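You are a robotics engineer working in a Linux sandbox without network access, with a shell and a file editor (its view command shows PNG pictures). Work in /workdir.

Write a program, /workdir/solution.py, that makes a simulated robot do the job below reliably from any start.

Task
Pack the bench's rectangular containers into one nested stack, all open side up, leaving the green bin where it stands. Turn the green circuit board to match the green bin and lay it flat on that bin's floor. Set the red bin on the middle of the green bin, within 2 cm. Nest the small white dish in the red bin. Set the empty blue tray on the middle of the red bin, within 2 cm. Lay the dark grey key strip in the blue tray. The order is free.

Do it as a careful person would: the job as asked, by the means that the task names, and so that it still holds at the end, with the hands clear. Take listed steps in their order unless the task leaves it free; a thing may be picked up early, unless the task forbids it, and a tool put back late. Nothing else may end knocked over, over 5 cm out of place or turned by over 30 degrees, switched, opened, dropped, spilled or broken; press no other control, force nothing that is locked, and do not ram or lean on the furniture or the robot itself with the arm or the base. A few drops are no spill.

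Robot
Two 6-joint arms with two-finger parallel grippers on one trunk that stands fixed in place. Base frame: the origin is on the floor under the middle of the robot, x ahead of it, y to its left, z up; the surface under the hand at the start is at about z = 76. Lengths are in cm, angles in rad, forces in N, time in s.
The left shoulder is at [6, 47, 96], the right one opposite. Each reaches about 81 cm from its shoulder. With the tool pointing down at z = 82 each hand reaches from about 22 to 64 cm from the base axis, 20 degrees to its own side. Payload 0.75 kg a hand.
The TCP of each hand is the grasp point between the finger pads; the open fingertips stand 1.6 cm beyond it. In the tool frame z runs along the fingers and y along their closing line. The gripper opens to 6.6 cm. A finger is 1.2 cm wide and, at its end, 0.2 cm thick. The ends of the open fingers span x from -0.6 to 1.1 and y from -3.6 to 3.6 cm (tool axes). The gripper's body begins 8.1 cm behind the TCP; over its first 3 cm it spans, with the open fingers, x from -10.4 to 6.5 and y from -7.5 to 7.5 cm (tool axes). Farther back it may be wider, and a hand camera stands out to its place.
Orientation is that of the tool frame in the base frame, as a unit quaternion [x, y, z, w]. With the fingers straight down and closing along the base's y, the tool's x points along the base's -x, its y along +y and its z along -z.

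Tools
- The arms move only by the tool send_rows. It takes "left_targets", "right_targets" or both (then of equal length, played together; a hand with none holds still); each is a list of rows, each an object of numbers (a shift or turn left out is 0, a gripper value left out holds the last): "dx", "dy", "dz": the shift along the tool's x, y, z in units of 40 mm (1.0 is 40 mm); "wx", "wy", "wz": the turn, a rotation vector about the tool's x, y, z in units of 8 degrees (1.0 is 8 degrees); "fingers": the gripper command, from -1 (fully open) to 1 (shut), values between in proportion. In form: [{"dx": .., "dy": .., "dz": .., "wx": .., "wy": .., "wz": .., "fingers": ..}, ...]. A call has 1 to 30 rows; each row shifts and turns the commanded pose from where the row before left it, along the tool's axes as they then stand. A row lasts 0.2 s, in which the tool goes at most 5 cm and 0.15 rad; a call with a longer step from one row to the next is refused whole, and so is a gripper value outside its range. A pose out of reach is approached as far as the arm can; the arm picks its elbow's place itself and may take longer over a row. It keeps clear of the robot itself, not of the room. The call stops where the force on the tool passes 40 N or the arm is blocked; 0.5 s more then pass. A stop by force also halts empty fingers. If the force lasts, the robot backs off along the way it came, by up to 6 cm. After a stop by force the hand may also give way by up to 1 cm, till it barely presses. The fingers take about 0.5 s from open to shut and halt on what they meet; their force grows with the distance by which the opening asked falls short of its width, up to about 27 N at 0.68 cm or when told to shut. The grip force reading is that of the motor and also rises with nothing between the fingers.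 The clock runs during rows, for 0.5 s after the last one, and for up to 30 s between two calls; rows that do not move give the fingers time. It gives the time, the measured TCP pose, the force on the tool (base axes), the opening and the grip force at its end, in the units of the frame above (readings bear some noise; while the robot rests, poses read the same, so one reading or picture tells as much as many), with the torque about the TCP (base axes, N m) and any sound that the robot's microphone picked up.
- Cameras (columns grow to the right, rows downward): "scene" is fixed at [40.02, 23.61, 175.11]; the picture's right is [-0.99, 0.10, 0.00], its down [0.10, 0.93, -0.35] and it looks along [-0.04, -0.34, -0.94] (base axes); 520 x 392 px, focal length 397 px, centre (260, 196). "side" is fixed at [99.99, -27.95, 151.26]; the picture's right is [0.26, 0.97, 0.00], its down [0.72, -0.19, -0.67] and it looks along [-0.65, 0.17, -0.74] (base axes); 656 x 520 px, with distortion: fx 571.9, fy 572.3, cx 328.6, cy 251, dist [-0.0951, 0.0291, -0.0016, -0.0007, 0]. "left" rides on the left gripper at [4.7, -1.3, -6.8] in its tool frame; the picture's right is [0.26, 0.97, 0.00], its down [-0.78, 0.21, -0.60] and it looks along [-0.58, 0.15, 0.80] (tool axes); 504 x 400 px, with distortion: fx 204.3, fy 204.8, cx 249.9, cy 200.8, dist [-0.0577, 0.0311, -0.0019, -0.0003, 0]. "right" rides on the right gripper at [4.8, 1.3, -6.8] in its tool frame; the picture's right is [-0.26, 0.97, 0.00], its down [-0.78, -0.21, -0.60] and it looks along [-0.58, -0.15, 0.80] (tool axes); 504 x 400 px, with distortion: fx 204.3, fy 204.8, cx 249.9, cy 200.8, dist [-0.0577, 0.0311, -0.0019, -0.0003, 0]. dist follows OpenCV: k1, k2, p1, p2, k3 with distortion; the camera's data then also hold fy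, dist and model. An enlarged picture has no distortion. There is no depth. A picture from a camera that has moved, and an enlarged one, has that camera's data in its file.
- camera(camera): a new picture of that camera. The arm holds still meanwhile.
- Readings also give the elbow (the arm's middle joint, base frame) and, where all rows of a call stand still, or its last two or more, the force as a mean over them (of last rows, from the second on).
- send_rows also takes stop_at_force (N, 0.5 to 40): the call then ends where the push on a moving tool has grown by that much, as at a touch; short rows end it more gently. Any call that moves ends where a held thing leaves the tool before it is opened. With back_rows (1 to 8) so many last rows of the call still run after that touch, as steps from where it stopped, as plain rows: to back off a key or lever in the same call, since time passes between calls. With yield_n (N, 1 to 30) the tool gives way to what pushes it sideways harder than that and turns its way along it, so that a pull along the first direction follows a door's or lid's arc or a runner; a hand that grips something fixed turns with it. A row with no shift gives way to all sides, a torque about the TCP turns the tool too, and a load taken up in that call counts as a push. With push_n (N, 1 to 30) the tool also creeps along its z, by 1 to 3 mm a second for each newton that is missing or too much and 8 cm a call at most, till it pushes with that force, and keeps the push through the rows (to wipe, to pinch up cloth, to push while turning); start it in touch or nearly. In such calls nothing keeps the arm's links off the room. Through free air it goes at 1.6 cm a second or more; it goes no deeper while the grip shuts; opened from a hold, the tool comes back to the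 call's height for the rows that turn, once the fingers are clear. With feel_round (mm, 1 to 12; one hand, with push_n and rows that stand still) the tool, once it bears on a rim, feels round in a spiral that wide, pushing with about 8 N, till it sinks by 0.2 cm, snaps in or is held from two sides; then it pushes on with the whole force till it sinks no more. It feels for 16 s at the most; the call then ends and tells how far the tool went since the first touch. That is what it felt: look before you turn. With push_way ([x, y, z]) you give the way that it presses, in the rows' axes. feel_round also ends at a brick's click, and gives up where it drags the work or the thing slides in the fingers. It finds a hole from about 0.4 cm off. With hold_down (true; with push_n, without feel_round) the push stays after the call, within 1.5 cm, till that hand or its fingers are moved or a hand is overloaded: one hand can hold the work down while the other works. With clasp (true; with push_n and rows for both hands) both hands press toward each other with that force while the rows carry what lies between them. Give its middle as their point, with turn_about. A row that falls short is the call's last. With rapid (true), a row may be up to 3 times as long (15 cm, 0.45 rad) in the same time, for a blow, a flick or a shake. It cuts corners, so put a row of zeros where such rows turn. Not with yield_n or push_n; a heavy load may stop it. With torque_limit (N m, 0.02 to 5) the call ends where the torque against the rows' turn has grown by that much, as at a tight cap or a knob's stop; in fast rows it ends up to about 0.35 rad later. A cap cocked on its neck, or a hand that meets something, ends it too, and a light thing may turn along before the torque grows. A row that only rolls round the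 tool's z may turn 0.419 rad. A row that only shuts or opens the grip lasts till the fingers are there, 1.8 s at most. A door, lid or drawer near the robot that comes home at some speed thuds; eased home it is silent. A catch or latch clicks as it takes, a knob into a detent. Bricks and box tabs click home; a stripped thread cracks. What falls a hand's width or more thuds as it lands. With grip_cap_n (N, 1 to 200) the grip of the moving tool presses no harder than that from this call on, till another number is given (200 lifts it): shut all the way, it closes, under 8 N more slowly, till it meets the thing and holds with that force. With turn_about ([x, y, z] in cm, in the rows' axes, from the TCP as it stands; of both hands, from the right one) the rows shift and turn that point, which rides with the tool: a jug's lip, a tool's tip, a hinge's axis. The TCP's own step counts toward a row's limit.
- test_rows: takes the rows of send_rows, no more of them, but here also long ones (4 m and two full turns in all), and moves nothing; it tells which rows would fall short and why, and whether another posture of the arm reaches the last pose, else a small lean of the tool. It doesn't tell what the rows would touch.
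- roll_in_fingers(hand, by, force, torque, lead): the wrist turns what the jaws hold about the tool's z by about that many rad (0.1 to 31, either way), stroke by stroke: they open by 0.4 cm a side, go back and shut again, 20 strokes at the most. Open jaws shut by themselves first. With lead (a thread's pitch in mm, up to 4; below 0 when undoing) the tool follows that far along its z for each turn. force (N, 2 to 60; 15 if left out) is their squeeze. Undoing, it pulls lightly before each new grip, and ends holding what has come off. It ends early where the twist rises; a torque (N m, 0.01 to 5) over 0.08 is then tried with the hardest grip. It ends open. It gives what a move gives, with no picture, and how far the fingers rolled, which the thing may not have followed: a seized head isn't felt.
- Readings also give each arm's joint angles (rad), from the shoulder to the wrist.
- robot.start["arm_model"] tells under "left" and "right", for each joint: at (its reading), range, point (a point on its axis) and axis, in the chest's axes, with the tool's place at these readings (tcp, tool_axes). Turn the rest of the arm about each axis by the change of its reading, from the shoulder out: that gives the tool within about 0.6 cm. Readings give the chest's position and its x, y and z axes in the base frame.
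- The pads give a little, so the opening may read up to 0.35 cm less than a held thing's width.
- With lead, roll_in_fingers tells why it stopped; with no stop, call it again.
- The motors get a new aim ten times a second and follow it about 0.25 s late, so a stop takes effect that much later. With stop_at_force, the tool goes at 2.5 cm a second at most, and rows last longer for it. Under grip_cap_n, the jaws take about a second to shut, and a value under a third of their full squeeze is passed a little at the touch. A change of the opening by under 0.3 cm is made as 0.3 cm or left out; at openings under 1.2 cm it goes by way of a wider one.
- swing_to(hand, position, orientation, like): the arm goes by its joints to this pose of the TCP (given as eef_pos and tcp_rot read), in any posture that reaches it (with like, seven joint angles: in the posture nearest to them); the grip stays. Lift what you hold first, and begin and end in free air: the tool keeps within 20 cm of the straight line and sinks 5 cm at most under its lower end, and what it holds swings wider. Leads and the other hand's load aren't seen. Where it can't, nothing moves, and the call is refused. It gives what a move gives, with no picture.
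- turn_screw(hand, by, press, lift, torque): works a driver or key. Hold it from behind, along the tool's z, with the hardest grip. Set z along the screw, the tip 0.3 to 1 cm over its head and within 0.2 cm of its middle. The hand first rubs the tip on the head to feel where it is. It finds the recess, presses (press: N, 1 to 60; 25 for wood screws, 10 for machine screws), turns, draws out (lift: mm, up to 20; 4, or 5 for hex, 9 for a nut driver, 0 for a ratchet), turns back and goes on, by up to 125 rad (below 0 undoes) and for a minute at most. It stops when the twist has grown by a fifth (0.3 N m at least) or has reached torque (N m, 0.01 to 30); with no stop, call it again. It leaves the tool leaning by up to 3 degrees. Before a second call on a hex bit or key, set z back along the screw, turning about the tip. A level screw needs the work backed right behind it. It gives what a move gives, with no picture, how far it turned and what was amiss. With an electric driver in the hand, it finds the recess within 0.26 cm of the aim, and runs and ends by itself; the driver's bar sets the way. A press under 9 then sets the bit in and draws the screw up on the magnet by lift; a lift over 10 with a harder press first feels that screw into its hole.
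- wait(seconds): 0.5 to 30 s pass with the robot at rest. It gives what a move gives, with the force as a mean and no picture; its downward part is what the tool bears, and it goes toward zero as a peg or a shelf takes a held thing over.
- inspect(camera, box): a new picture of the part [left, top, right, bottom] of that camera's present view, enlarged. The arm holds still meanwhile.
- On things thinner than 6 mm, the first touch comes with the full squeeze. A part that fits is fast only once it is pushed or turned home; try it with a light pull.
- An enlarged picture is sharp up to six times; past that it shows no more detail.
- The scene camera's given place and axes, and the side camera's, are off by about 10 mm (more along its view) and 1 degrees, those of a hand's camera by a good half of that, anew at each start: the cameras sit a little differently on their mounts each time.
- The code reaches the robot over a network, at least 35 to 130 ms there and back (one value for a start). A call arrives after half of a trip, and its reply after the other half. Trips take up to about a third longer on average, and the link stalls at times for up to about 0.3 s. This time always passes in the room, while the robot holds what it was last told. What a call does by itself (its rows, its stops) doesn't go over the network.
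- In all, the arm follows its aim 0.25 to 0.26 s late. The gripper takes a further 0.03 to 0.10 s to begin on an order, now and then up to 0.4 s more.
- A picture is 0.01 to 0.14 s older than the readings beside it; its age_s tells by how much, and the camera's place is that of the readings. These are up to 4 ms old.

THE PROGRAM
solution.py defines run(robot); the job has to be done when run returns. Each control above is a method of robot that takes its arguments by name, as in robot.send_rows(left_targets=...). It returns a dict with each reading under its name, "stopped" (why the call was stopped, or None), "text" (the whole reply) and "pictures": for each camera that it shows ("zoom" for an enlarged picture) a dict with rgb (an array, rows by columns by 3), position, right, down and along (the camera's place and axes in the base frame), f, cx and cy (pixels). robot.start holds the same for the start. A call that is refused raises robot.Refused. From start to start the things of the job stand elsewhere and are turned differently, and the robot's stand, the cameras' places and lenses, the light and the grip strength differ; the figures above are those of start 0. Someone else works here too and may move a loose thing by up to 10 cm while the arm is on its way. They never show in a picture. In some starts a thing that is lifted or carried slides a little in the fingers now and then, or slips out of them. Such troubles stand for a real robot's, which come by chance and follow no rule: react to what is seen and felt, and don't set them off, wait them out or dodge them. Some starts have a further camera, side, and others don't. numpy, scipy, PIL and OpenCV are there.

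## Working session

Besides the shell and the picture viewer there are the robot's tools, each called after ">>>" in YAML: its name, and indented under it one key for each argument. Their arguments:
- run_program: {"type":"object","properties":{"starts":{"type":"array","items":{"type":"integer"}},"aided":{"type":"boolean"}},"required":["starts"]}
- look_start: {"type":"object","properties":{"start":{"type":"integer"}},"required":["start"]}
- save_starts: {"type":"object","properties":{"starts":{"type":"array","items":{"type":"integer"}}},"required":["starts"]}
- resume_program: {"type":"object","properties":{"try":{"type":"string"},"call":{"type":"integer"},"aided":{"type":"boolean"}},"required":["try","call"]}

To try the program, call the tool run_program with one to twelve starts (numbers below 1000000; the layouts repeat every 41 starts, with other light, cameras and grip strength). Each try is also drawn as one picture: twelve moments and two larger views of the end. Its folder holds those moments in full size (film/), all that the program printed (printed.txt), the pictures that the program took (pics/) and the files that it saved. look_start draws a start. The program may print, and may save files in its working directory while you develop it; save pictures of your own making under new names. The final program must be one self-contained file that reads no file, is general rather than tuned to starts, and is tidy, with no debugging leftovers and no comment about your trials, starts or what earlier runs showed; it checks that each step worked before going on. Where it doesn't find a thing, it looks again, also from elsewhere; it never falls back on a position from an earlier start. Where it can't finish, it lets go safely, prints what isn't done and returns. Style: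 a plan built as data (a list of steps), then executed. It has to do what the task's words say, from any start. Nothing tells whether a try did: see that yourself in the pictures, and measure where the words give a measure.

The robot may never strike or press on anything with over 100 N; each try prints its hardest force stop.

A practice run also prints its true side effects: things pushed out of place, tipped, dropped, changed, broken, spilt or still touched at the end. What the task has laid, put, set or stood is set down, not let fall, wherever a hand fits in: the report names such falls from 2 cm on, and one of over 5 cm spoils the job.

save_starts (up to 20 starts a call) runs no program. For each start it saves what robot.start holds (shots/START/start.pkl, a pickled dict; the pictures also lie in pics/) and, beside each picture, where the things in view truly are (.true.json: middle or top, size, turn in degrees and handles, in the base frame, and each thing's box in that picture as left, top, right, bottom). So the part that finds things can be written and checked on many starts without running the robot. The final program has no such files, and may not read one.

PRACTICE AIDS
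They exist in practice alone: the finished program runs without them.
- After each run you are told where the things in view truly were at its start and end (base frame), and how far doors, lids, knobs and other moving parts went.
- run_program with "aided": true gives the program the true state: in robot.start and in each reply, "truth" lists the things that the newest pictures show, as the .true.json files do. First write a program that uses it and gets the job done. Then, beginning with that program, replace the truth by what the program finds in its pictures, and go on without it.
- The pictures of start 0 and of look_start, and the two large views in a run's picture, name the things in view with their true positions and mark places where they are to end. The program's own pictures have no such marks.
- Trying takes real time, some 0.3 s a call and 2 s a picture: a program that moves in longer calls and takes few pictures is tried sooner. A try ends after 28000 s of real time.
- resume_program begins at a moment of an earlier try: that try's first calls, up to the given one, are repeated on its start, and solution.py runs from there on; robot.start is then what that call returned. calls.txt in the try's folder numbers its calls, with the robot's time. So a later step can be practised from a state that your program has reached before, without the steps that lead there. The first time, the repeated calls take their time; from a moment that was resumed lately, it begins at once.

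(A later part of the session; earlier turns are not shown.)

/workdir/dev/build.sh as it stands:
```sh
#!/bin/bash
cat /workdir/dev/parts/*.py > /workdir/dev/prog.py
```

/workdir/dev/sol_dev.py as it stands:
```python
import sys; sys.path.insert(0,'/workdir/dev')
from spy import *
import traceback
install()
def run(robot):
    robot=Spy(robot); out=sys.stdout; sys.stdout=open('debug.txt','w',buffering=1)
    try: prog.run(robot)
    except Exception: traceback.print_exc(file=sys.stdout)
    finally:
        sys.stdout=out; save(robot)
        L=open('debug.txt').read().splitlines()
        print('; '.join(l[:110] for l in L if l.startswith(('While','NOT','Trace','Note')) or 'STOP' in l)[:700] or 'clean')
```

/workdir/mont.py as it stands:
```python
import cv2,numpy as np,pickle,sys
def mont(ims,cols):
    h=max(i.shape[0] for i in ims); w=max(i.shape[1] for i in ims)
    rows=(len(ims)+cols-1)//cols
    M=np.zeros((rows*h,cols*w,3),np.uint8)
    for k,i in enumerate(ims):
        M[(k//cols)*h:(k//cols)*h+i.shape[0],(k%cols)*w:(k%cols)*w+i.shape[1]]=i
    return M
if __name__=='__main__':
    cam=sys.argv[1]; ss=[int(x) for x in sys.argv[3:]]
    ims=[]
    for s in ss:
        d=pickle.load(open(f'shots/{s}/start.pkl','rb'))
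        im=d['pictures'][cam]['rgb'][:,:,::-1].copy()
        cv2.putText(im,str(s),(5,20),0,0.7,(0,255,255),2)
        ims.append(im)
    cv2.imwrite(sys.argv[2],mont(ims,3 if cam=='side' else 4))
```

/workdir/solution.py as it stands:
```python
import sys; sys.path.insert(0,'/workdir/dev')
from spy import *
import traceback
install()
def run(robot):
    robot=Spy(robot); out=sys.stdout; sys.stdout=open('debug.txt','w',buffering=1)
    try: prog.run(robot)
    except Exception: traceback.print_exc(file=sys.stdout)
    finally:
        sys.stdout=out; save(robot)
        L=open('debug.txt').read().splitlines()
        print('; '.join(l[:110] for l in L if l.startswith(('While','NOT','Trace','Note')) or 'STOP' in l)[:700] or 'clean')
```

```bash
cd /workdir/dev; ./build.sh; python -c "import prog" && cp sol_dev.py ../solution.py
```

```text
(no output)
```

>>> run_program:
  starts: [18,21,23,24,25,26,27,28]
  aided: true

```text
start 18: the program ran to its end; ended at 319 s after 167 calls; force stops 0; side effects: none; picture: runs/014_start18/film.png
truly, at the start (base frame, cm): circuit board middle [57.3, 11.5, 75.8], turned 146.0 degrees; green tested bin top [55.7, -21.1, 76.2], turned -99.0 degrees; red reject bin middle [52.8, -36.2, 79.0], turned -90.0 degrees; green tested bin middle [55.7, -21.1, 79.0], turned -99.0 degrees; screw dish middle [36.0, -33.9, 76.9], turned 127.0 degrees; red reject bin top [52.8, -36.2, 76.2], turned -90.0 degrees; key strip tray middle [53.5, -6.8, 77.1], turned -92.0 degrees; silicone key strip middle [38.5, -19.0, 76.4], turned -119.0 degrees; key strip tray top [53.5, -6.8, 76.2], turned -92.0 degrees; inspection stamp middle [40.0, 38.5, 79.2], turned 0.0 degrees; ink pad middle [53.5, 39.2, 76.1],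 turned -90.0 degrees; lot card middle [36.6, -5.0, 76.1], turned -90.0 degrees; tester mains plug middle [69.5, 43.8, 81.9], turned 0.0 degrees; panel housing middle [36.9, -59.9, 77.5], turned -90.0 degrees; panel housing middle [43.9, -59.9, 77.5], turned -90.0 degrees; panel housing middle [51.0, -60.2, 77.5], turned -90.0 degrees
truly, at the end (base frame, cm): circuit board middle [56.1, -21.5, 76.9], turned 171.0 degrees; green tested bin top [55.7, -21.1, 76.2], turned -99.0 degrees; red reject bin middle [55.9, -21.0, 85.0], turned -89.0 degrees; green tested bin middle [55.7, -21.1, 79.0], turned -99.0 degrees; screw dish middle [56.1, -21.2, 83.3], turned 180.0 degrees; red reject bin top [55.9, -21.0, 82.2], turned -89.0 degrees; key strip tray middle [55.9, -21.2, 89.1], turned -72.0 degrees; silicone key strip middle [56.4, -22.3, 88.8], turned -150.0 degrees; key strip tray top [55.9, -21.2, 88.2], turned -72.0 degrees; inspection stamp middle [40.0, 38.5, 79.2], turned 0.0 degrees; panel housing middle [36.9, -59.9, 77.5], turned -90.0 degrees; panel housing middle [43.9, -59.9, 77.5], turned -90.0 degrees; ink pad middle [53.5, 39.2, 76.1], turned -90.0 degrees; panel housing middle [51.0, -60.2, 77.5], turned -90.0 degrees; screwdriver bit middle [41.6, -82.8, 77.1], turned to -0.0 degrees (shut 0.0, open 360.0); torque ring middle [44.9, -82.8, 77.1], turned to -0.0 degrees (shut -90.0, open 90.0)
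truly, parts that move: screwdriver bit turns from 0 (shut) to 360 (open) degrees: -0 at the start, -0 to -0 on the way, -0 at the end; torque ring turns from -90 (shut) to 90 (open) degrees: -0 at the start, -0 to -0 on the way, -0 at the end; tester lid turns from 0 (shut) to 100 (open) degrees: -0 at the start, -0 to -0 on the way, -0 at the end; test button slides from 0 (shut) to 4 (open) mm: -0 at the start, -0 to -0 on the way, -0 at the end; tester power switch turns from -12 (shut) to 12 (open) degrees: -12 at the start, -12 to -12 on the way, -12 at the end
clean

start 21: the program ran to its end; ended at 308 s after 167 calls; force stops 0; side effects: none; picture: runs/014_start21/film.png
truly, at the start (base frame, cm): circuit board middle [55.4, 13.7, 75.8], turned -119.0 degrees; green tested bin top [55.9, -21.0, 76.2], turned 179.0 degrees; red reject bin middle [60.7, -38.9, 79.0], turned -90.0 degrees; green tested bin middle [55.9, -21.0, 79.0], turned 179.0 degrees; screw dish middle [40.6, -32.6, 76.9], turned -70.0 degrees; red reject bin top [60.7, -38.9, 76.2], turned -90.0 degrees; key strip tray middle [54.7, -3.8, 77.1], turned -92.0 degrees; silicone key strip middle [41.9, -19.5, 76.4], turned -67.0 degrees; key strip tray top [54.7, -3.8, 76.2], turned -92.0 degrees; lot card middle [41.6, -5.0, 76.1], turned -90.0 degrees
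truly, at the end (base frame, cm): circuit board middle [57.0, -20.5, 76.9], turned -91.0 degrees; green tested bin top [55.9, -21.0, 76.2], turned 179.0 degrees; red reject bin middle [56.4, -21.0, 85.0], turned -172.0 degrees; green tested bin middle [55.9, -21.0, 79.0], turned 179.0 degrees; screw dish middle [56.6, -21.3, 83.3], turned 98.0 degrees; red reject bin top [56.4, -21.0, 82.2], turned -172.0 degrees; key strip tray middle [56.6, -21.0, 89.1], turned -155.0 degrees; silicone key strip middle [56.9, -21.2, 88.8], turned -53.0 degrees; key strip tray top [56.6, -21.0, 88.2], turned -155.0 degrees; inspection stamp middle [45.0, 38.5, 79.2], turned 0.0 degrees; panel housing middle [41.9, -59.9, 77.5], turned -90.0 degrees; panel housing middle [48.9, -59.9, 77.5], turned -90.0 degrees; ink pad middle [58.5, 39.2, 76.1], turned -90.0 degrees; panel housing middle [56.0, -60.2, 77.5], turned -90.0 degrees; screwdriver bit middle [46.6, -82.8, 77.1], turned to -0.0 degrees (shut 0.0, open 360.0); torque ring middle [49.9, -82.8, 77.1], turned to -0.0 degrees (shut -90.0, open 90.0)
truly, parts that move: screwdriver bit turns from 0 (shut) to 360 (open) degrees: -0 at the start, -0 to -0 on the way, -0 at the end; torque ring turns from -90 (shut) to 90 (open) degrees: -0 at the start, -0 to -0 on the way, -0 at the end; tester lid turns from 0 (shut) to 100 (open) degrees: -0 at the start, -0 to -0 on the way, -0 at the end; tester power switch turns from -12 (shut) to 12 (open) degrees: -12 at the start, -12 to -12 on the way, -12 at the end; test button slides from 0 (shut) to 4 (open) mm: -0 at the start, -0 to -0 on the way, -0 at the end; counter reset button slides from 0 (shut) to 4 (open) mm: -0 at the start, -0 to -0 on the way, -0 at the end
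clean

start 23: the program ran to its end; ended at 407 s after 195 calls; force stops 0; side effects: none; picture: runs/014_start23/film.png
truly, at the start (base frame, cm): circuit board middle [43.1, 6.4, 75.8], turned -35.0 degrees; green tested bin top [45.5, -28.1, 76.2], turned 92.0 degrees; red reject bin middle [50.8, -41.3, 79.0], turned -90.0 degrees; green tested bin middle [45.5, -28.1, 79.0], turned 92.0 degrees; screw dish middle [33.0, -44.5, 76.9], turned 177.0 degrees; red reject bin top [50.8, -41.3, 76.2], turned -90.0 degrees; key strip tray middle [50.0, -11.6, 77.1], turned -92.0 degrees; silicone key strip middle [29.4, -23.2, 76.4], turned 64.0 degrees; key strip tray top [50.0, -11.6, 76.2], turned -92.0 degrees; lot card middle [31.6, -10.0, 76.1], turned -90.0 degrees; panel housing middle [31.9, -64.9, 77.5], turned -90.0 degrees; panel housing middle [38.9, -64.9, 77.5], turned -90.0 degrees; panel housing middle [46.0, -65.2, 77.5], turned -90.0 degrees; inspection stamp middle [35.0, 33.5, 79.2], turned 0.0 degrees
truly, at the end (base frame, cm): circuit board middle [44.9, -28.2, 76.9], turned 2.0 degrees; green tested bin top [45.5, -28.1, 76.2], turned 92.0 degrees; red reject bin middle [45.6, -27.9, 85.0], turned -97.0 degrees; green tested bin middle [45.5, -28.1, 79.0], turned 92.0 degrees; screw dish middle [45.2, -27.9, 83.3], turned 173.0 degrees; red reject bin top [45.6, -27.9, 82.2], turned -97.0 degrees; key strip tray middle [45.5, -27.8, 89.1], turned -80.0 degrees; silicone key strip middle [45.3, -27.8, 88.8], turned -170.0 degrees; key strip tray top [45.5, -27.8, 88.2], turned -80.0 degrees; inspection stamp middle [35.0, 33.5, 79.2], turned 0.0 degrees; panel housing middle [31.9, -64.9, 77.5], turned -90.0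 degrees; panel housing middle [38.9, -64.9, 77.5], turned -90.0 degrees; ink pad middle [48.5, 34.2, 76.1], turned -90.0 degrees; panel housing middle [46.0, -65.2, 77.5], turned -90.0 degrees; screwdriver bit middle [36.6, -87.8, 77.1], turned to -0.0 degrees (shut 0.0, open 360.0); screw shaker plate middle [54.6, -75.0, 77.0], turned -90.0 degrees
truly, parts that move: screwdriver bit turns from 0 (shut) to 360 (open) degrees: -0 at the start, -0 to -0 on the way, -0 at the end; tester power switch turns from -12 (shut) to 12 (open) degrees: -12 at the start, -12 to -12 on the way, -12 at the end; test button slides from 0 (shut) to 4 (open) mm: -0 at the start, -0 to -0 on the way, -0 at the end; tester lid turns from 0 (shut) to 100 (open) degrees: -0 at the start, -0 to -0 on the way, -0 at the end
While putting the circuit board in the green bin: the circuit board is not seen where it was.; [62] STOP stopped in row 7 (right hand): the held thing left the tool; the commanded pose is now the measured ; While putting the circuit board in the green bin: the right arm did not finish its move: stopped in row 7 (rig

start 24: the program ran to its end; ended at 317 s after 164 calls; force stops 0; side effects: none; picture: runs/014_start24/film.png
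truly, at the start (base frame, cm): circuit board middle [39.4, 15.1, 75.8], turned -71.0 degrees; green tested bin top [45.7, -26.5, 76.2], turned -4.0 degrees; red reject bin middle [49.9, -43.0, 79.0], turned -90.0 degrees; green tested bin middle [45.7, -26.5, 79.0], turned -4.0 degrees; screw dish middle [31.4, -39.0, 76.9], turned 8.0 degrees; red reject bin top [49.9, -43.0, 76.2], turned -90.0 degrees; key strip tray middle [53.2, -7.9, 77.1], turned -92.0 degrees; silicone key strip middle [28.7, -27.1, 76.4], turned -88.0 degrees; key strip tray top [53.2, -7.9, 76.2], turned -92.0 degrees; inspection stamp middle [35.0, 33.5, 79.2], turned 0.0 degrees; ink pad middle [48.5, 34.2, 76.1], turned -90.0 degrees; tester mains plug middle [64.5, 38.8, 81.9], turned 0.0 degrees; panel housing middle [31.9, -64.9, 77.5], turned -90.0 degrees; panel housing middle [38.9, -64.9, 77.5], turned -90.0 degrees; supply mains plug middle [74.5, 38.8, 81.9], turned 0.0 degrees; panel housing middle [46.0, -65.2, 77.5], turned -90.0 degrees
truly, at the end (base frame, cm): circuit board middle [45.7, -26.2, 76.9], turned -97.0 degrees; green tested bin top [45.7, -26.5, 76.2], turned -4.0 degrees; red reject bin middle [45.9, -26.5, 85.0], turned -13.0 degrees; green tested bin middle [45.7, -26.5, 79.0], turned -4.0 degrees; screw dish middle [43.8, -26.1, 83.3], turned 75.0 degrees; red reject bin top [45.9, -26.5, 82.2], turned -13.0 degrees; key strip tray middle [45.9, -26.5, 89.1], turned -176.0 degrees; silicone key strip middle [46.2, -26.2, 88.8], turned -86.0 degrees; key strip tray top [45.9, -26.5, 88.2], turned -176.0 degrees; inspection stamp middle [35.0, 33.5, 79.2], turned 0.0 degrees; panel housing middle [31.9, -64.9, 77.5], turned -90.0 degrees; panel housing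 middle [38.9, -64.9, 77.5], turned -90.0 degrees; ink pad middle [48.5, 34.2, 76.1], turned -90.0 degrees; panel housing middle [46.0, -65.2, 77.5], turned -90.0 degrees; tester mains plug middle [64.5, 38.8, 81.9], turned 0.0 degrees; screw shaker plate middle [54.6, -75.0, 77.0], turned -90.0 degrees
truly, parts that move: screwdriver bit turns from 0 (shut) to 360 (open) degrees: -0 at the start, -0 to -0 on the way, -0 at the end; tester lid turns from 0 (shut) to 100 (open) degrees: -0 at the start, -0 to -0 on the way, -0 at the end; tester power switch turns from -12 (shut) to 12 (open) degrees: -12 at the start, -12 to -12 on the way, -12 at the end; test button slides from 0 (shut) to 4 (open) mm: -0 at the start, -0 to -0 on the way, -0 at the end
clean

start 25: the program ran to its end; ended at 322 s after 168 calls; force stops 0; side effects: none; picture: runs/014_start25/film.png
truly, at the start (base frame, cm): circuit board middle [61.0, 18.9, 75.8], turned -91.0 degrees; green tested bin top [55.9, -24.1, 76.2], turned -90.0 degrees; red reject bin middle [55.1, -37.4, 79.0], turned -90.0 degrees; green tested bin middle [55.9, -24.1, 79.0], turned -90.0 degrees; screw dish middle [35.5, -37.1, 76.9], turned 28.0 degrees; red reject bin top [55.1, -37.4, 76.2], turned -90.0 degrees; key strip tray middle [53.5, -4.3, 77.1], turned -92.0 degrees; silicone key strip middle [37.7, -18.0, 76.4], turned 136.0 degrees; key strip tray top [53.5, -4.3, 76.2], turned -92.0 degrees; lot card middle [36.6, -5.0, 76.1], turned -90.0 degrees
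truly, at the end (base frame, cm): circuit board middle [56.2, -24.2, 76.9], turned 180.0 degrees; green tested bin top [55.9, -24.1, 76.2], turned -90.0 degrees; red reject bin middle [55.9, -24.3, 85.0], turned -99.0 degrees; green tested bin middle [55.9, -24.1, 79.0], turned -90.0 degrees; screw dish middle [56.1, -24.5, 83.3], turned -10.0 degrees; red reject bin top [55.9, -24.3, 82.2], turned -99.0 degrees; key strip tray middle [55.9, -24.4, 89.1], turned -82.0 degrees; silicone key strip middle [56.2, -24.4, 88.8], turned -148.0 degrees; key strip tray top [55.9, -24.4, 88.2], turned -82.0 degrees; inspection stamp middle [40.0, 38.5, 79.2], turned 0.0 degrees; panel housing middle [36.9, -59.9, 77.5], turned -90.0 degrees; panel housing middle [43.9, -59.9, 77.5], turned -90.0 degrees; ink pad middle [53.5, 39.2, 76.1], turned -90.0 degrees; panel housing middle [51.0, -60.2, 77.5], turned -90.0 degrees; screwdriver bit middle [41.6, -82.8, 77.1], turned to -0.0 degrees (shut 0.0, open 360.0); torque ring middle [44.9, -82.8, 77.1], turned to -0.0 degrees (shut -90.0, open 90.0)
truly, parts that move: screwdriver bit turns from 0 (shut) to 360 (open) degrees: -0 at the start, -0 to -0 on the way, -0 at the end; torque ring turns from -90 (shut) to 90 (open) degrees: -0 at the start, -0 to -0 on the way, -0 at the end; tester lid turns from 0 (shut) to 100 (open) degrees: -0 at the start, -0 to -0 on the way, -0 at the end; spring test pins slides from 0 (shut) to 2 (open) mm: -0 at the start, -0 to -0 on the way, -0 at the end; tester power switch turns from -12 (shut) to 12 (open) degrees: -12 at the start, -12 to -12 on the way, -12 at the end; test button slides from 0 (shut) to 4 (open) mm: -0 at the start, -0 to -0 on the way, -0 at the end
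clean

start 26: the program ran to its end; ended at 374 s after 184 calls; force stops 0; side effects: keys tipped; picture: runs/014_start26/film.png
truly, at the start (base frame, cm): circuit board middle [46.2, 15.9, 75.8], turned -6.0 degrees; green tested bin top [48.0, -27.0, 76.2], turned -90.0 degrees; red reject bin middle [50.9, -42.5, 79.0], turned -90.0 degrees; green tested bin middle [48.0, -27.0, 79.0], turned -90.0 degrees; screw dish middle [35.6, -45.1, 76.9], turned 168.0 degrees; red reject bin top [50.9, -42.5, 76.2], turned -90.0 degrees; key strip tray middle [52.0, -10.3, 77.1], turned -92.0 degrees; silicone key strip middle [34.0, -26.3, 76.4], turned 80.0 degrees; key strip tray top [52.0, -10.3, 76.2], turned -92.0 degrees; inspection stamp middle [35.0, 33.5, 79.2], turned 0.0 degrees; ink pad middle [48.5, 34.2, 76.1], turned -90.0 degrees; tester mains plug middle [64.5, 38.8, 81.9], turned 0.0 degrees; lot card middle [31.6, -10.0, 76.1], turned -90.0 degrees; panel housing middle [31.9, -64.9, 77.5], turned -90.0 degrees; panel housing middle [38.9, -64.9, 77.5], turned -90.0 degrees; supply mains plug middle [74.5, 38.8, 81.9], turned 0.0 degrees
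truly, at the end (base frame, cm): circuit board middle [47.8, -26.8, 76.9], turned -3.0 degrees; green tested bin top [48.0, -27.0, 76.2], turned -90.0 degrees; red reject bin middle [48.1, -27.0, 85.0], turned -81.0 degrees; green tested bin middle [48.0, -27.0, 79.0], turned -90.0 degrees; screw dish middle [48.1, -26.8, 83.3], turned -171.0 degrees; red reject bin top [48.1, -27.0, 82.2], turned -81.0 degrees; key strip tray middle [48.1, -27.0, 89.1], turned -98.0 degrees; silicone key strip middle [49.1, -29.2, 89.0], turned -32.0 degrees; key strip tray top [48.1, -27.0, 88.2], turned -98.0 degrees; inspection stamp middle [35.0, 33.5, 79.2], turned 0.0 degrees; ink pad middle [48.5, 34.2, 76.1], turned -90.0 degrees; tester power switch middle [70.1, -29.3, 80.8], turned to -12.0 degrees (shut -12.0, open 12.0); test button middle [70.2, -25.5, 80.7], slid to -0.0 (shut 0.0, open 0.4); tester mains plug middle [64.5, 38.8, 81.9], turned 0.0 degrees; tester lid middle [71.1, -13.8, 83.4], turned to -0.0 degrees (shut 0.0, open 100.0); lot card middle [31.6, -10.0, 76.1], turned -90.0 degrees
truly, parts that move: screwdriver bit turns from 0 (shut) to 360 (open) degrees: -0 at the start, -0 to -0 on the way, -0 at the end; tester lid turns from 0 (shut) to 100 (open) degrees: -0 at the start, -0 to -0 on the way, -0 at the end; tester power switch turns from -12 (shut) to 12 (open) degrees: -12 at the start, -12 to -12 on the way, -12 at the end; test button slides from 0 (shut) to 4 (open) mm: -0 at the start, -0 to -0 on the way, -0 at the end
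[23] STOP stopped in row 11 (left hand): the held thing left the tool; the commanded pose is now the measured ; While putting the circuit board in the green bin: the left arm did not finish its move: stopped in row 11 (lef

start 27: the program ran to its end; ended at 374 s after 178 calls; force stops 0; side effects: none; picture: runs/014_start27/film.png
truly, at the start (base frame, cm): circuit board middle [42.8, 12.1, 75.8], turned 52.0 degrees; green tested bin top [45.4, -28.1, 76.2], turned 84.0 degrees; red reject bin middle [49.4, -41.9, 79.0], turned -90.0 degrees; green tested bin middle [45.4, -28.1, 79.0], turned 84.0 degrees; screw dish middle [33.7, -45.2, 76.9], turned -97.0 degrees; red reject bin top [49.4, -41.9, 76.2], turned -90.0 degrees; key strip tray middle [51.9, -10.9, 77.1], turned -92.0 degrees; silicone key strip middle [33.0, -25.0, 76.4], turned -90.0 degrees; key strip tray top [51.9, -10.9, 76.2], turned -92.0 degrees; lot card middle [31.6, -10.0, 76.1], turned -90.0 degrees; panel housing middle [31.9, -64.9, 77.5], turned -90.0 degrees; panel housing middle [38.9, -64.9, 77.5], turned -90.0 degrees; panel housing middle [46.0, -65.2, 77.5], turned -90.0 degrees; inspection stamp middle [35.0, 33.5, 79.2], turned 0.0 degrees; screw shaker plate middle [54.6, -75.0, 77.0], turned -90.0 degrees
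truly, at the end (base frame, cm): circuit board middle [46.1, -28.4, 76.9], turned 173.0 degrees; green tested bin top [45.4, -28.1, 76.2], turned 84.0 degrees; red reject bin middle [45.6, -28.2, 85.0], turned -87.0 degrees; green tested bin middle [45.4, -28.1, 79.0], turned 84.0 degrees; screw dish middle [45.7, -28.3, 83.3], turned -178.0 degrees; red reject bin top [45.6, -28.2, 82.2], turned -87.0 degrees; key strip tray middle [45.7, -28.5, 89.1], turned -105.0 degrees; silicone key strip middle [45.7, -28.5, 88.8], turned -15.0 degrees; key strip tray top [45.7, -28.5, 88.2], turned -105.0 degrees; inspection stamp middle [35.0, 33.5, 79.2], turned 0.0 degrees; panel housing middle [31.9, -64.9, 77.5], turned -90.0 degrees; panel housing middle [38.9, -64.9, 77.5], turned -90.0 degrees; ink pad middle [48.5, 34.2, 76.1], turned -90.0 degrees; panel housing middle [46.0, -65.2, 77.5], turned -90.0 degrees; tester mains plug middle [64.5, 38.8, 81.9], turned 0.0 degrees; screw shaker plate middle [54.6, -75.0, 77.0], turned -90.0 degrees
truly, parts that move: screwdriver bit turns from 0 (shut) to 360 (open) degrees: -0 at the start, -0 to -0 on the way, -0 at the end; tester lid turns from 0 (shut) to 100 (open) degrees: -0 at the start, -0 to -0 on the way, -0 at the end; test button slides from 0 (shut) to 4 (open) mm: -0 at the start, -0 to -0 on the way, -0 at the end; tester power switch turns from -12 (shut) to 12 (open) degrees: -12 at the start, -12 to -12 on the way, -12 at the end
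While putting the circuit board in the green bin: the circuit board is not seen where it was.

start 28: the program ran to its end; ended at 344 s after 179 calls; force stops 0; side effects: none; picture: runs/014_start28/film.png
truly, at the start (base frame, cm): circuit board middle [37.5, 16.5, 75.8], turned 50.0 degrees; green tested bin top [49.3, -25.3, 76.2], turned 75.0 degrees; red reject bin middle [50.4, -41.9, 79.0], turned -90.0 degrees; green tested bin middle [49.3, -25.3, 79.0], turned 75.0 degrees; screw dish middle [32.0, -44.7, 76.9], turned -66.0 degrees; red reject bin top [50.4, -41.9, 76.2], turned -90.0 degrees; key strip tray middle [52.6, -8.9, 77.1], turned -92.0 degrees; silicone key strip middle [32.7, -28.9, 76.4], turned 90.0 degrees; key strip tray top [52.6, -8.9, 76.2], turned -92.0 degrees; lot card middle [31.6, -10.0, 76.1], turned -90.0 degrees; panel housing middle [38.9, -64.9, 77.5], turned -90.0 degrees; panel housing middle [31.9, -64.9, 77.5], turned -90.0 degrees; panel housing middle [46.0, -65.2, 77.5], turned -90.0 degrees; tester power switch middle [70.1, -29.3, 80.8], turned to -12.0 degrees (shut -12.0, open 12.0); inspection stamp middle [35.0, 33.5, 79.2], turned 0.0 degrees; screwdriver cord middle [67.4, -59.4, 75.7]
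truly, at the end (base frame, cm): circuit board middle [50.0, -25.3, 76.9], turned 168.0 degrees; green tested bin top [49.3, -25.3, 76.2], turned 74.0 degrees; red reject bin middle [49.4, -25.4, 85.0], turned -97.0 degrees; green tested bin middle [49.3, -25.3, 79.0], turned 74.0 degrees; screw dish middle [49.5, -25.4, 83.3], turned -7.0 degrees; red reject bin top [49.4, -25.4, 82.2], turned -97.0 degrees; key strip tray middle [49.4, -25.1, 89.1], turned -113.0 degrees; silicone key strip middle [49.2, -25.1, 88.8], turned 157.0 degrees; key strip tray top [49.4, -25.1, 88.2], turned -113.0 degrees; inspection stamp middle [35.0, 33.5, 79.2], turned 0.0 degrees; panel housing middle [31.9, -64.9, 77.5], turned -90.0 degrees; panel housing middle [38.9, -64.9, 77.5], turned -90.0 degrees; ink pad middle [48.5, 34.2, 76.1], turned -90.0 degrees; panel housing middle [46.0, -65.2, 77.5], turned -90.0 degrees; tester mains plug middle [64.5, 38.8, 81.9], turned 0.0 degrees; screwdriver bit middle [36.6, -87.8, 77.1], turned to -0.0 degrees (shut 0.0, open 360.0)
truly, parts that move: tester power switch turns from -12 (shut) to 12 (open) degrees: -12 at the start, -12 to -12 on the way, -12 at the end; screwdriver bit turns from 0 (shut) to 360 (open) degrees: -0 at the start, -0 to -0 on the way, -0 at the end; tester lid turns from 0 (shut) to 100 (open) degrees: -0 at the start, -0 to -0 on the way, -0 at the end; test button slides from 0 (shut) to 4 (open) mm: -0 at the start, -0 to -0 on the way, -0 at the end
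While putting the circuit board in the green bin: the circuit board lies elsewhere than planned for.
```

```bash
cd /workdir; cat runs/014_start26/debug.txt | cut -c1-220
```

```text
[3] s: 
[3] seek green M1.03@[ 49.87 -25.34  73.56], M0.90@[ 49.86 -25.31  73.67], M0.83@[ 49.88 -25.37  73.44]
[4] s: <green 1r 0s E0.31 v1.0s0.61 @49.7,-25.6,76.0 t1> | found
[4] seek red M1.01@[ 52.84 -41.    75.82], M0.85@[ 52.83 -40.97  75.9 ], M0.76@[ 52.84 -40.99  75.84]
[5] s: <red 1r 0s E0.38 v1.0s0.68 @52.6,-41.3,75.9 t1> | found
[5] seek blue M1.10@[53.43 -9.2  75.99], M0.81@[53.43 -9.21 75.97], M0.79@[53.43 -9.2  75.98]
[6] s: <blue 1r 0s E0.46 v1.0s0.76 @53.3,-9.3,76.0 t0> | found
[6] seek white M0.92@[ 37.46 -43.03  75.98], M0.68@[ 55.14 -18.04  76.  ], M0.57@[ 55.13 -52.94  76.01]
[7] s: <white 1r 0s E0.56 v1.0s0.86 @37.2,-44.0,76.0 t0> | found
[7] seek key M1.16@[ 35.47 -25.35  75.99], M1.05@[ 35.47 -25.37  75.97], M0.57@[ 36.03 -22.    75.99]
[8] s: <key 1r 0s E0.58 v1.0s0.89 @35.5,-25.4,76.0 t0> | found
[8] seek circu M1.05@[47.21 16.72 75.48], M0.70@[46.75 16.67 75.46], M0.54@[ 60.17 -32.01  75.52]
[9] s: <circu 1r 1s E0.53 v1.0s0.83 @47.2,16.8,75.3 t0> | found
[13] l: circu v0.9s0.62 | blue v0.2s0.65
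[13] l: blue v1.0s0.62 | red v0.6s0.55 | green v0.6s0.54
calibrated left 7s [ 0.78 -0.24 -0.06 -0.63 -1.47  1.62] [0.08 0.39 0.07]
plan the circuit board in the green bin 8.0 left [36.  -7.5 76. ] (0, 1) [-0.   -0.28 -0.96]
[15] l: blue v1.0s0.55 | green v0.8s0.51 | red v0.7s0.35 | circu v0.8s0.76 | white v0.3s0.28 | key v1.0s0.64
[17] l: red v0.6s0.02 | blue v0.5s0.57 | green v0.4s0.37 | circu v0.7s0.81
   at [ 0.15 -0.08 -0.03]
   gripped 0.59 [ 0.14  0.1  -0.1 ]
[22] l+s: circu v0.6s0.84/v0.3s0.83
   held [-0.02  0.05  0.18 -0.01 -0.01  0.01] 0.59 0.8394555760218368
[23] STOP stopped in row 11 (left hand): the held thing left the tool; the commanded pose is now the measured one
While putting the circuit board in the green bin: the left arm did not finish its move: stopped in row 11 (left hand): the held thing left the tool.
[28] s: green v1.0s0.66 | red v1.0s0.65 | blue v1.0s0.64 | white v1.0s0.45 | key v1.0s0.84
[28] seek circu M1.01@[45.48 12.47 75.46], M0.66@[45.04 12.33 75.46], M0.52@[ 60.11 -25.76  75.49]
[29] s: <circu 1r 1s E0.53 v1.0s0.83 @45.5,12.5,75.3 t0> | found
plan the circuit board in the green bin 8.4 left [36.  -7.5 76. ] (0, 1) [-0.   -0.28 -0.96]
[31] l: blue v1.0s0.58 | green v0.8s0.55 | red v0.7s0.46 | circu v0.8s0.72
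[33] l: blue v0.5s0.59 | circu v0.7s0.76 | green v0.3s0.42 | red v0.3s0.00
   at [-0.05 -0.05 -0.18]
   gripped 0.59 [-0.04 -0.03 -0.16]
[37] l+s: circu v0.6s0.81/v0.2s0.83
   held [-0.01  0.04  0.16 -0.    0.    0.01] 0.59 0.8266495295125265
[40] l+s: circu v0.6s0.80 | blue v0.3s0.65 | green v0.1s0.34 | key v0.2s0.86
   held [-0.05  0.05  0.15 -0.01 -0.01 -0.  ] 0.59 0.7996084407082644
[44] l+s: circu v0.6s0.80 | blue v0.3s0.65 | green v0.1s0.33 | key v0.2s0.88
   held [-0.06  0.05  0.15 -0.01 -0.02 -0.  ] 0.59 0.7987157902207067
   down 0.2 [-0.02 -0.06 -0.24]
   down 0.45 [-0.04 -0.02 -0.5 ]
[51] l: blue v1.0s0.59 | circu v0.8s0.69 | green v0.3s0.50 | key v0.3s0.73
[53] s: green v1.0s0.68 | red v1.0s0.66 | blue v1.0s0.64 | white v1.0s0.45 | circu v1.0s0.29 | key v1.0s0.83
[57] r: red v0.7s0.72 | green v0.5s0.59 | blue v0.4s0.65
[57] r: red v0.9s0.65 | green v0.8s0.63 | blue v0.7s0.62 | white v0.6s0.55
calibrated right 7s [ 0.09 -0.2  -0.13 -0.28 -0.94 -0.72] [ 1.04  0.75 -0.06]
plan the circuit board in the green bin 1.4 right False (0, 0) [ 0.    0.14 -0.99]
[60] r: circu v1.0s0.76
[62] r: circu v0.8s0.75
   at [-0.09 -0.02 -0.2 ]
   gripped 0.59 [-0.05 -0.01 -0.1 ]
[66] r+s: circu v0.7s0.85/v0.2s0.76 | blue v0.2s0.79
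   held [-0.08 -0.01  0.16 -0.01  0.01 -0.01] 0.59 0.8487920304873751
[69] r+s: circu v0.7s0.75/v0.7s0.63 | <green 4r 3s E0.31 v0.8s0.56/v0.5s0.52 @49.3,-26.2,75.9 t1> | green v0.5s0.49/v0.8s0.50 | white v1.0s0.80 | blue v0.3s0.66 | red v0.2s0.64 | key v1.0s0.83
   held [-0.06 -0.01  0.32 -0.    0.04  0.  ] 0.59 0.748147704635426
[72] r+s: circu v0.7s0.82/v0.7s0.79 | <green 4r 3s E0.00 v0.3s0.27/v0.6s0.37m10 @49.3,-26.1,76.2 t1> | green v0.3s0.19/v0.6s0.37 | blue v0.4s0.70 | white v0.4s0.77 | red v0.2s0.69 | key v1.0s0.84
   held [-0.07 -0.01  0.34  0.    0.06  0.  ] 0.59 0.8232960457011718
   down 0.2 [-0.11 -0.14 -0.18]
   down 0.45 [-0.11 -0.17 -0.29]
[79] r: circu v1.0s0.76 | green v0.5s0.58 | blue v0.5s0.49
[81] s: green v1.0s0.68 | red v1.0s0.66 | blue v1.0s0.64 | white v1.0s0.46 | circu v1.0s0.31 | key v1.0s0.84
plan the white dish in the red bin 1.7 right False (6, 0) [-0.   -0.14 -0.99]
[83] r: green v0.6s0.51 | white v0.9s0.79 | blue v0.5s0.45 | red v0.3s0.80 | key v1.0s0.37 | circu v0.2s0.19
[85] r: white v0.7s0.81 | green v0.2s0.35 | key v0.3s0.27
   at [0.01 0.02 0.03]
   gripped 0.18 [0.06 0.02 0.09]
[89] r+s: white v0.5s0.90/v0.1s0.67 | red v0.5s0.74 | green v0.2s0.82 | key v0.1s0.90
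   held [ 0.07  0.   -0.02  0.01  0.02  0.  ] 0.18 0.895915704321724
[92] r+s: white v0.5s0.89/v0.1s0.80 | red v0.5s0.89/v0.6s0.67 | green v0.4s0.65 | circu v0.1s0.58 | key v0.4s0.85
   held [ 0.08  0.03 -0.03  0.01  0.01  0.  ] 0.18 0.8920755151026287
[95] r+s: white v0.5s0.88/v0.1s0.51 | red v0.5s0.68 | green v0.4s0.68 | circu v0.7s0.72 | key v0.6s0.87
   held [ 0.07  0.04 -0.04  0.    0.01  0.  ] 0.18 0.8774470453675804
   down 0.2 [ 0.1  -0.11 -0.18]
   down 0.45 [ 0.02 -0.09 -0.35]
[103] r: red v0.7s0.83 | green v0.7s0.55 | white v0.9s0.78 | blue v0.5s0.58 | circu v0.6s0.42
[105] s: green v1.0s0.68 | red v1.0s0.66 | blue v1.0s0.64 | white v1.0s0.03 | circu v1.0s0.31 | key v1.0s0.84
[106] s: red v1.0s0.70 | white v1.0s0.75 | green v0.2s0.81
plan the key strip in the blue tray 2.1 right False (0, 0) [ 0.28  0.   -0.96]
[108] r: circu v0.8s0.65 | green v0.4s0.49 | blue v0.4s0.50 | <key 8r 1s E0.02 v0.8s0.46 @35.3,-25.9,76.0 t0> | key v0.8s0.46
[110] r: blue v0.2s0.41 | green v0.1s0.37 | <key 8r 1s E0.03 v0.7s0.51 @35.2,-26.8,76.0 t0> | key v0.8s0.62
   at [-0.03  0.02 -0.06]
   gripped 1.48 [-0.07  0.06 -0.03]
[115] r+s: key v0.4s0.82/v0.2s0.83 | green v0.4s0.48 | circu v0.7s0.77 | red v0.2s0.71
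   held [ 0.03 -0.02  0.03 -0.    0.    0.01] 1.48 0.8329689323596591
[118] r+s: key v0.4s0.84 | blue v0.5s0.47/v0.6s0.61 | green v0.4s0.53/v0.1s0.77
   held [ 0.03 -0.02  0.03 -0.01  0.01  0.01] 1.48 0.8375662636589153
[121] r+s: key v0.4s0.80 | blue v0.3s0.78/v0.3s0.65 | green v0.2s0.56 | circu v0.2s0.74
   held [ 0.04 -0.02  0.02 -0.01  0.01  0.01] 1.48 0.8020065151407505
   down 0.2 [-0.11 -0.14 -0.2 ]
   down 0.45 [-0.1  -0.14 -0.4 ]
[128] r: blue v0.6s0.73 | green v0.3s0.57 | key v0.8s0.61
[130] s: green v1.0s0.68 | red v1.0s0.66 | blue v1.0s0.63 | white v1.0s0.03 | circu v1.0s0.31 | key v1.0s0.79
[131] s: red v1.0s0.70 | white v1.0s0.75 | green v0.2s0.83
plan the red bin on the green bin 0.0 right False (0, 0) [ 0.  0. -1.]
[133] r: red v0.5s0.81 | white v0.9s0.75 | green v0.3s0.30 | circu v0.1s0.60
[135] r: white v0.8s0.78 | <red 2r 1s E0.00 v0.4s0.84 @52.1,-41.8,76.0 t0> | red v0.4s0.71
   at [-0.03  0.03 -0.01]
   gripped 0.22 [-0.03  0.03  0.01]
[139] r+s: red v0.8s0.65 | white v0.7s0.81/v0.8s0.71 | green v0.4s0.82 | circu v0.1s0.68
   held [ 0.03 -0.02 -0.05  0.    0.   -0.  ] 0.22 0.6549656214200239
[142] r+s: red v0.8s0.80 | <green 2r 1s E-0.02 v0.5s0.33 @54.9,-14.6,78.3 t0> | green v0.6s0.23 | white v0.7s0.79/v0.7s0.67 | blue v0.3s0.76 | circu v0.3s0.45
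   held [ 0.02 -0.02 -0.03  0.    0.   -0.  ] 0.22 0.8015848927168293
[146] r+s: red v0.8s0.79 | <green 2r 1s E-0.02 v0.4s0.32 @54.9,-14.5,78.3 t0> | green v0.5s0.16 | white v0.7s0.79/v0.7s0.69 | blue v0.3s0.75 | circu v0.2s0.33
   held [ 0.03 -0.04 -0.03  0.    0.    0.  ] 0.22 0.7920791568921227
   down 0.2 [-0.06 -0.01 -0.26]
[152] r: red v0.5s0.79 | white v0.9s0.69 | blue v0.2s0.69 | key v0.7s0.53
[154] s: red v1.0s0.68 | blue v1.0s0.62 | white v1.0s0.14 | green v0.4s0.33 | key v1.0s0.80 | circu v0.1s0.15
[155] s: red v1.0s0.79 | white v1.0s0.81 | green v0.4s0.11 | circu v0.1s0.29
plan the blue tray on the red bin 2.7 right False (8, 0) [ 0.    0.14 -0.99]
[157] r: blue v0.7s0.77 | key v1.0s0.61
[159] r: blue v0.3s0.67 | key v0.9s0.65
   at [ 0.03  0.09 -0.15]
   gripped 0.18 [ 0.05  0.09 -0.14]
[164] r+s: blue v0.2s0.81/v0.5s0.76 | key v0.7s0.75/v0.4s0.79
   held [-0.07  0.04  0.07  0.    0.01  0.  ] 0.18 0.8110881244707172
[167] r+s: blue v0.2s0.72/v0.5s0.79 d0.4,4 | red v0.2s0.64/v0.4s0.67 | green v0.3s0.28 | white v0.2s0.38 | key v0.6s0.32m26/v0.2s0.20 d1.9,22
   held [-0.18  0.11  0.45 -0.02 -0.06  0.01] 0.18 0.7855887301089907
[170] r+s: blue v0.2s0.76/v0.5s0.78 | red v0.2s0.59/v0.4s0.68 | green v0.2s0.31 | white v0.2s0.30 | key v0.6s0.35/v0.2s0.26
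   held [-0.23  0.12  0.4  -0.02 -0.07  0.  ] 0.18 0.783298279332945
   down 0.2 [ 0.06 -0.06 -0.32]
[176] r: blue v0.7s0.69 | red v0.3s0.61 | key v1.0s0.19
[178] s: blue v1.0s0.58 | red v0.7s0.47 | green v0.4s0.32 | key v1.0s0.13 | circu v0.1s0.14
[179] s: blue v1.0s0.65 | red v0.7s0.66 | green v0.4s0.19 | <key 3r 0s E0.06 v1.0s0.35 @50.5,-28.3,88.4 t0> | key v1.0s0.18 | circu v0.1s0.19
[179] seek key M0.87@[ 50.61 -28.28  88.41], M0.70@[ 50.56 -27.5   90.23], M0.62@[ 51.2 -33.8  76. ]
[180] s: <key 3r 0s E0.03 v1.0s0.31 @50.5,-28.3,88.4 t0> | not found
[181] s: <key 3r 0s E0.03 v1.0s0.32 @50.5,-28.2,88.4 t0> | not found
[182] s: <key 3r 0s E0.02 v1.0s0.33 @50.5,-28.3,88.4 t0> | not found
[182] s: <key 7r 1s E-0.12  @50.9,-30.6,83.8 t24> | not found
[184] r: blue v1.0s0.50 | red v0.6s0.35
[184] r: <key 3r 0s E0.13 v1.0s0.41 @50.4,-28.6,88.4 t0> | found
Done: the circuit board in the green bin
Done: the white dish in the red bin
Done: the key strip in the blue tray
Done: the red bin on the green bin
Done: the blue tray on the red bin
```

View /workdir/runs/014_start26/film.png

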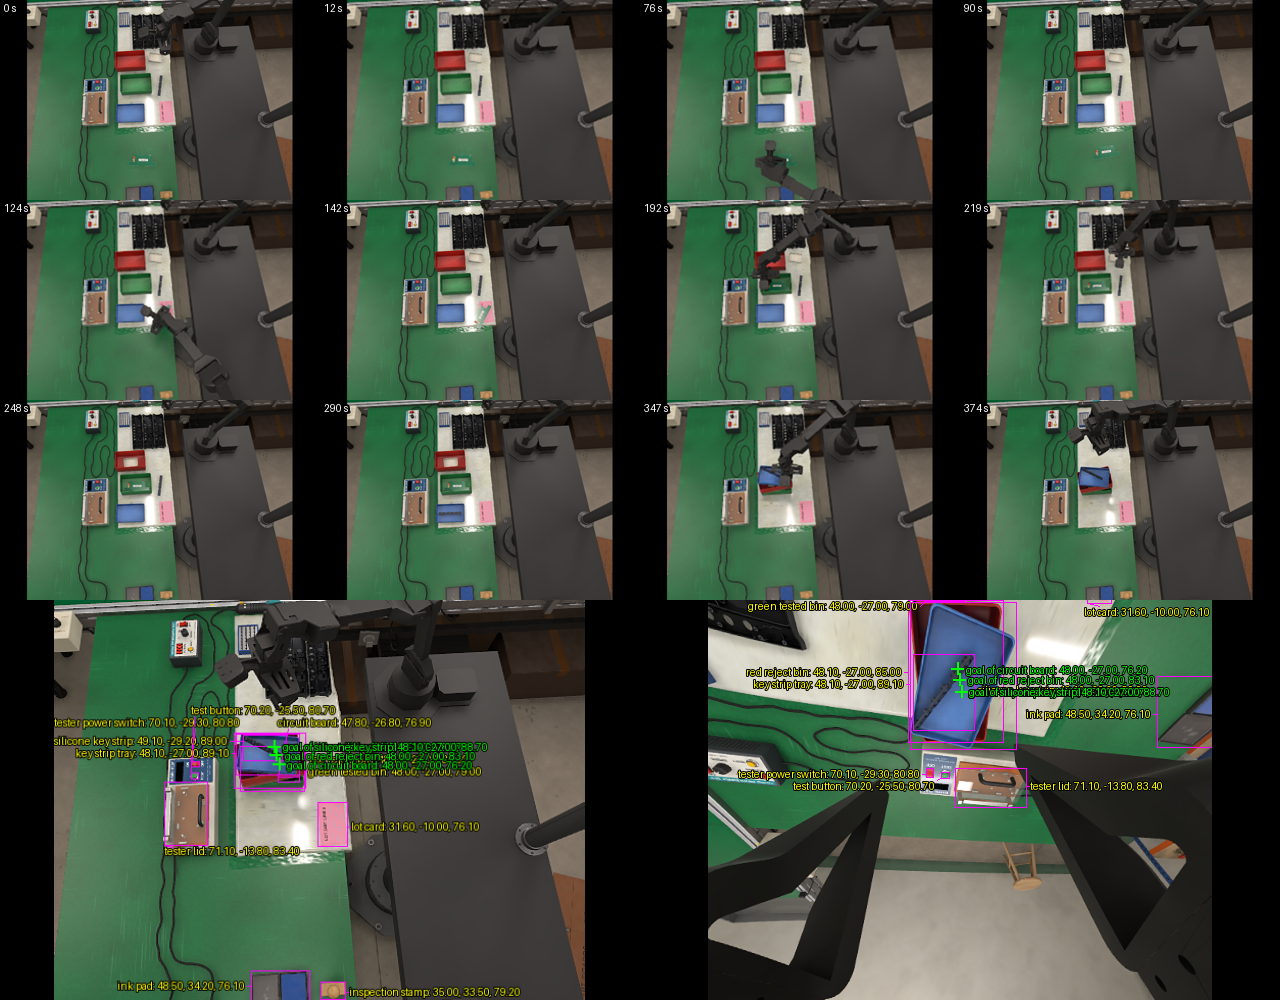

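```bash
cd /workdir/dev; export OMP_NUM_THREADS=1 OPENBLAS_NUM_THREADS=1; cat t_tl.py; python t_tl.py 014_start26 "blue tray,key strip" 156 178; cat t_plan.py; cat dbg.py
```

```text
from dbg import *
import glob
def timeline(run,names,lo=0,hi=999):
    d=sorted(glob.glob(f'/workdir/runs/{run}'))[0]; L=pickle.load(open(d+'/log.pkl','rb')); last={}
    for i,(k,kw,r) in enumerate(L):
        if not lo<=i<=hi: continue
        out=''
        for t in r.get('truth') or []:
            n=NAMES.get(t['name'])
            if n in names and 'centre' in t:
                v=(tuple(t['centre']),t['yaw'],t['tilt'])
                if last.get(n)!=v: out+=f' {n}:{v}'
                last[n]=v
        if k=='send_rows':
            s='left' if 'left_targets' in kw else 'right'
            print(i,k,s,len(kw[s+'_targets']),r['clock'],r[s+'_eef_pos'],r[s+'_width'],r[s+'_finger_force'],out,r['stopped'] or '')
        else: print(i,k,kw.get('camera'),out)
if __name__=='__main__':
    timeline(sys.argv[1],sys.argv[2].split(','),*map(int,sys.argv[3:]))
156 send_rows right 28 334.9 [44.25, -7.83, 86.43] 6.59 0.1  blue tray:((52.0, -10.3, 77.1), -92.0, 0) key strip:((52.2, -10.1, 76.8), -2.0, 0) 
157 camera right 
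158 send_rows right 5 337.0 [44.4, -7.82, 80.75] 2.18 0.1  
159 camera right 
160 send_rows right 2 338.2 [44.35, -7.76, 80.54] 2.18 0.1  
161 send_rows right 5 339.8 [44.43, -7.83, 78.52] 2.18 0.0  
162 send_rows right 3 341.1 [44.36, -7.9, 78.4] 0.18 29.5  blue tray:((52.1, -10.3, 77.1), -92.0, 0) key strip:((52.2, -10.2, 76.8), -2.0, 0) 
163 camera right 
164 inspect scene 
165 send_rows right 21 347.0 [40.63, -23.73, 92.81] 0.18 29.9  blue tray:((48.1, -26.9, 91.1), -98.0, 5) key strip:((49.2, -29.1, 90.8), -32.0, 57) 
166 camera right 
167 inspect scene 
168 send_rows right 4 349.5 [40.72, -23.78, 91.81] 0.18 30.0  blue tray:((48.2, -27.1, 90.6), -98.0, 2) key strip:((49.3, -29.3, 90.5), -32.0, 60) 
169 camera right 
170 inspect scene 
171 send_rows right 5 352.3 [40.7, -23.69, 90.49] 0.18 30.2  blue tray:((48.1, -27.0, 89.1), -98.0, 0) key strip:((49.2, -29.2, 89.1), -32.0, 61) 
172 send_rows right 2 353.3 [40.63, -23.71, 90.51] 0.18 30.2  blue tray:((48.0, -27.0, 89.1), -98.0, 0) 
173 send_rows right 3 355.5 [40.63, -23.73, 90.52] 1.29 0.1  blue tray:((48.1, -27.0, 89.1), -98.0, 0) key strip:((49.1, -29.2, 89.0), -32.0, 61) 
174 send_rows right 8 357.7 [40.58, -23.69, 98.13] 1.29 0.0  
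175 send_rows right 3 360.0 [40.6, -23.7, 98.15] 6.59 0.0  
176 camera right 
177 send_rows right 23 365.9 [27.18, -58.48, 107.56] 6.59 0.1  
178 camera scene 
from dbg import *
import glob,time
def truth(s):
    tr=[]
    for f in glob.glob(f'/workdir/shots/{s}/pics/*.true.json'):
        j=json.load(open(f)); tr+=j if isinstance(j,list) else j['things']
    return tr
def setup(s):
    d=pickle.load(open(f'/workdir/shots/{s}/start.pkl','rb')); tr=truth(s); tp=true_poses(tr); W=World(d); P=Planner(W)
    card=[t for t in tr if t['name']=='lot card']
    dx,dy=(round((card[0]['centre'][0]-36.6)/5)*5,round((card[0]['centre'][1]+5)/5)*5) if card else (0,0)
    im=np.full((400,300,3),70,np.uint8)
    v=View('scene',dict(rgb=im,right=[1,0,0],down=[0,-1,0],along=[0,0,-1],position=[45,0,176],f=400,cx=150,cy=200))
    def box(x0,x1,y0,y1,c):
        a,b=v.pixels(np.array([[x0+dx,y0+dy,76.],[x1+dx,y1+dy,76.]])).round().astype(int); cv2.rectangle(v.rgb,tuple(a.tolist()),tuple(b.tolist()),c,-1)
    box(31.5,100,-100,100,(50,130,80)); box(31.5,64,-100,5,(200,200,200))
    for n,M in tp.items(): W.put(n,M,spread(.1,.1,1,1))
    P.view=v; P.ground=Ground(W,v)
    return W,P,tp,(dx,dy)
if __name__=='__main__':
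  for s in map(int,sys.argv[1:]):
    W,P,tp,off=setup(s); line=f'{s:2d} {off!s:9}'; t0=time.time()
    if len(tp)<6: print(line,'missing',set(SHAPES)-set(tp)); continue
    J=Job.__new__(Job); J.world=W; J.planner=P
    for k in range(10):
        P.ground=Ground(W,P.view); todo=[st for st in PLAN if not J.is_done(st)]
        if not todo: break
        step,m=J.next_move(todo)
        if m.grip is None: line+=' FAIL '+str([t.thing for t in todo]); break
        goal=m.spot if m.spot is not None else W.pose(step.onto)@step.places[m.index]
        line+=f" | {step.thing[0]}:{m.side[0]}{m.cost:.1f}/{np.degrees(np.arccos(-m.grip.tool[2,2])):.0f}g{m.grip.kind[0]}"+(f'@{m.spot[0,3]:.0f},{m.spot[1,3]:.0f}' if m.spot is not None else '')
        T=goal@inverse(W.pose(step.thing))
        for n in [step.thing]+W.load_of(step.thing): W.put(n,T@W.pose(n),spread(.1,.1,1,1))
    print(line,f'{time.time()-t0:.0f}s',flush=True)
import sys; sys.path.insert(0,'/workdir/dev'); sys.path.insert(0,'/workdir')
import pickle, numpy as np, cv2, json
from prog import *
from mont import mont
np.set_printoptions(precision=2,suppress=True,linewidth=170)
NAMES={'red reject bin':'red bin','green tested bin':'green bin','key strip tray':'blue tray','screw dish':'white dish','circuit board':'circuit board','silicone key strip':'key strip'}
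def true_poses(things):
    out={}
    for t in things:
        if t['name'] in NAMES and 'centre' in t:
            n=NAMES[t['name']]; yaw=t['yaw']+(90 if t['size'][1]>t['size'][0] else 0)
            out[n]=flat(t['centre'][:2]+[t['foot_top_z'][0]],yaw*DEG)
    return out
def tool_read(r,side): return frame(Rotation.from_quat(r[side+'_tcp_rot']).as_matrix(),r[side+'_eef_pos'])
def canvas(view,k=2):
    im=np.clip(view.rgb[:,:,::-1],0,255).astype(np.uint8).copy()
    cs,_=cv2.findContours((view.covered>.5).astype(np.uint8),cv2.RETR_LIST,cv2.CHAIN_APPROX_NONE)
    im=cv2.resize(im,None,fx=k,fy=k,interpolation=cv2.INTER_CUBIC)
    cv2.drawContours(im,[(c*k).astype(np.int32) for c in cs],-1,(255,128,0),1)
    return im
def dot(im,u,col,k=2,r=1): cv2.circle(im,tuple(np.round((np.clip(u,-9999,9999)+.5)*k-.5).astype(int).tolist()),r,col,-1)
def draw(im,view,shape,M,col=(0,255,255),k=2):
    for P,*_ in shape.edges(apply(inverse(M),view.pose[:3,3])):
        if len(P):
            for u in view.pixels(apply(M,P)): dot(im,u,col,k)
def draw_match(im,view,shape,m,k=2):
    draw(im,view,shape,m.pose,k=k)
    if hasattr(m,'rows'):
        for u,w in zip(m.rows[:,3:5],m.weights):
            if w>.15: dot(im,u,(255,0,255),k)
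```

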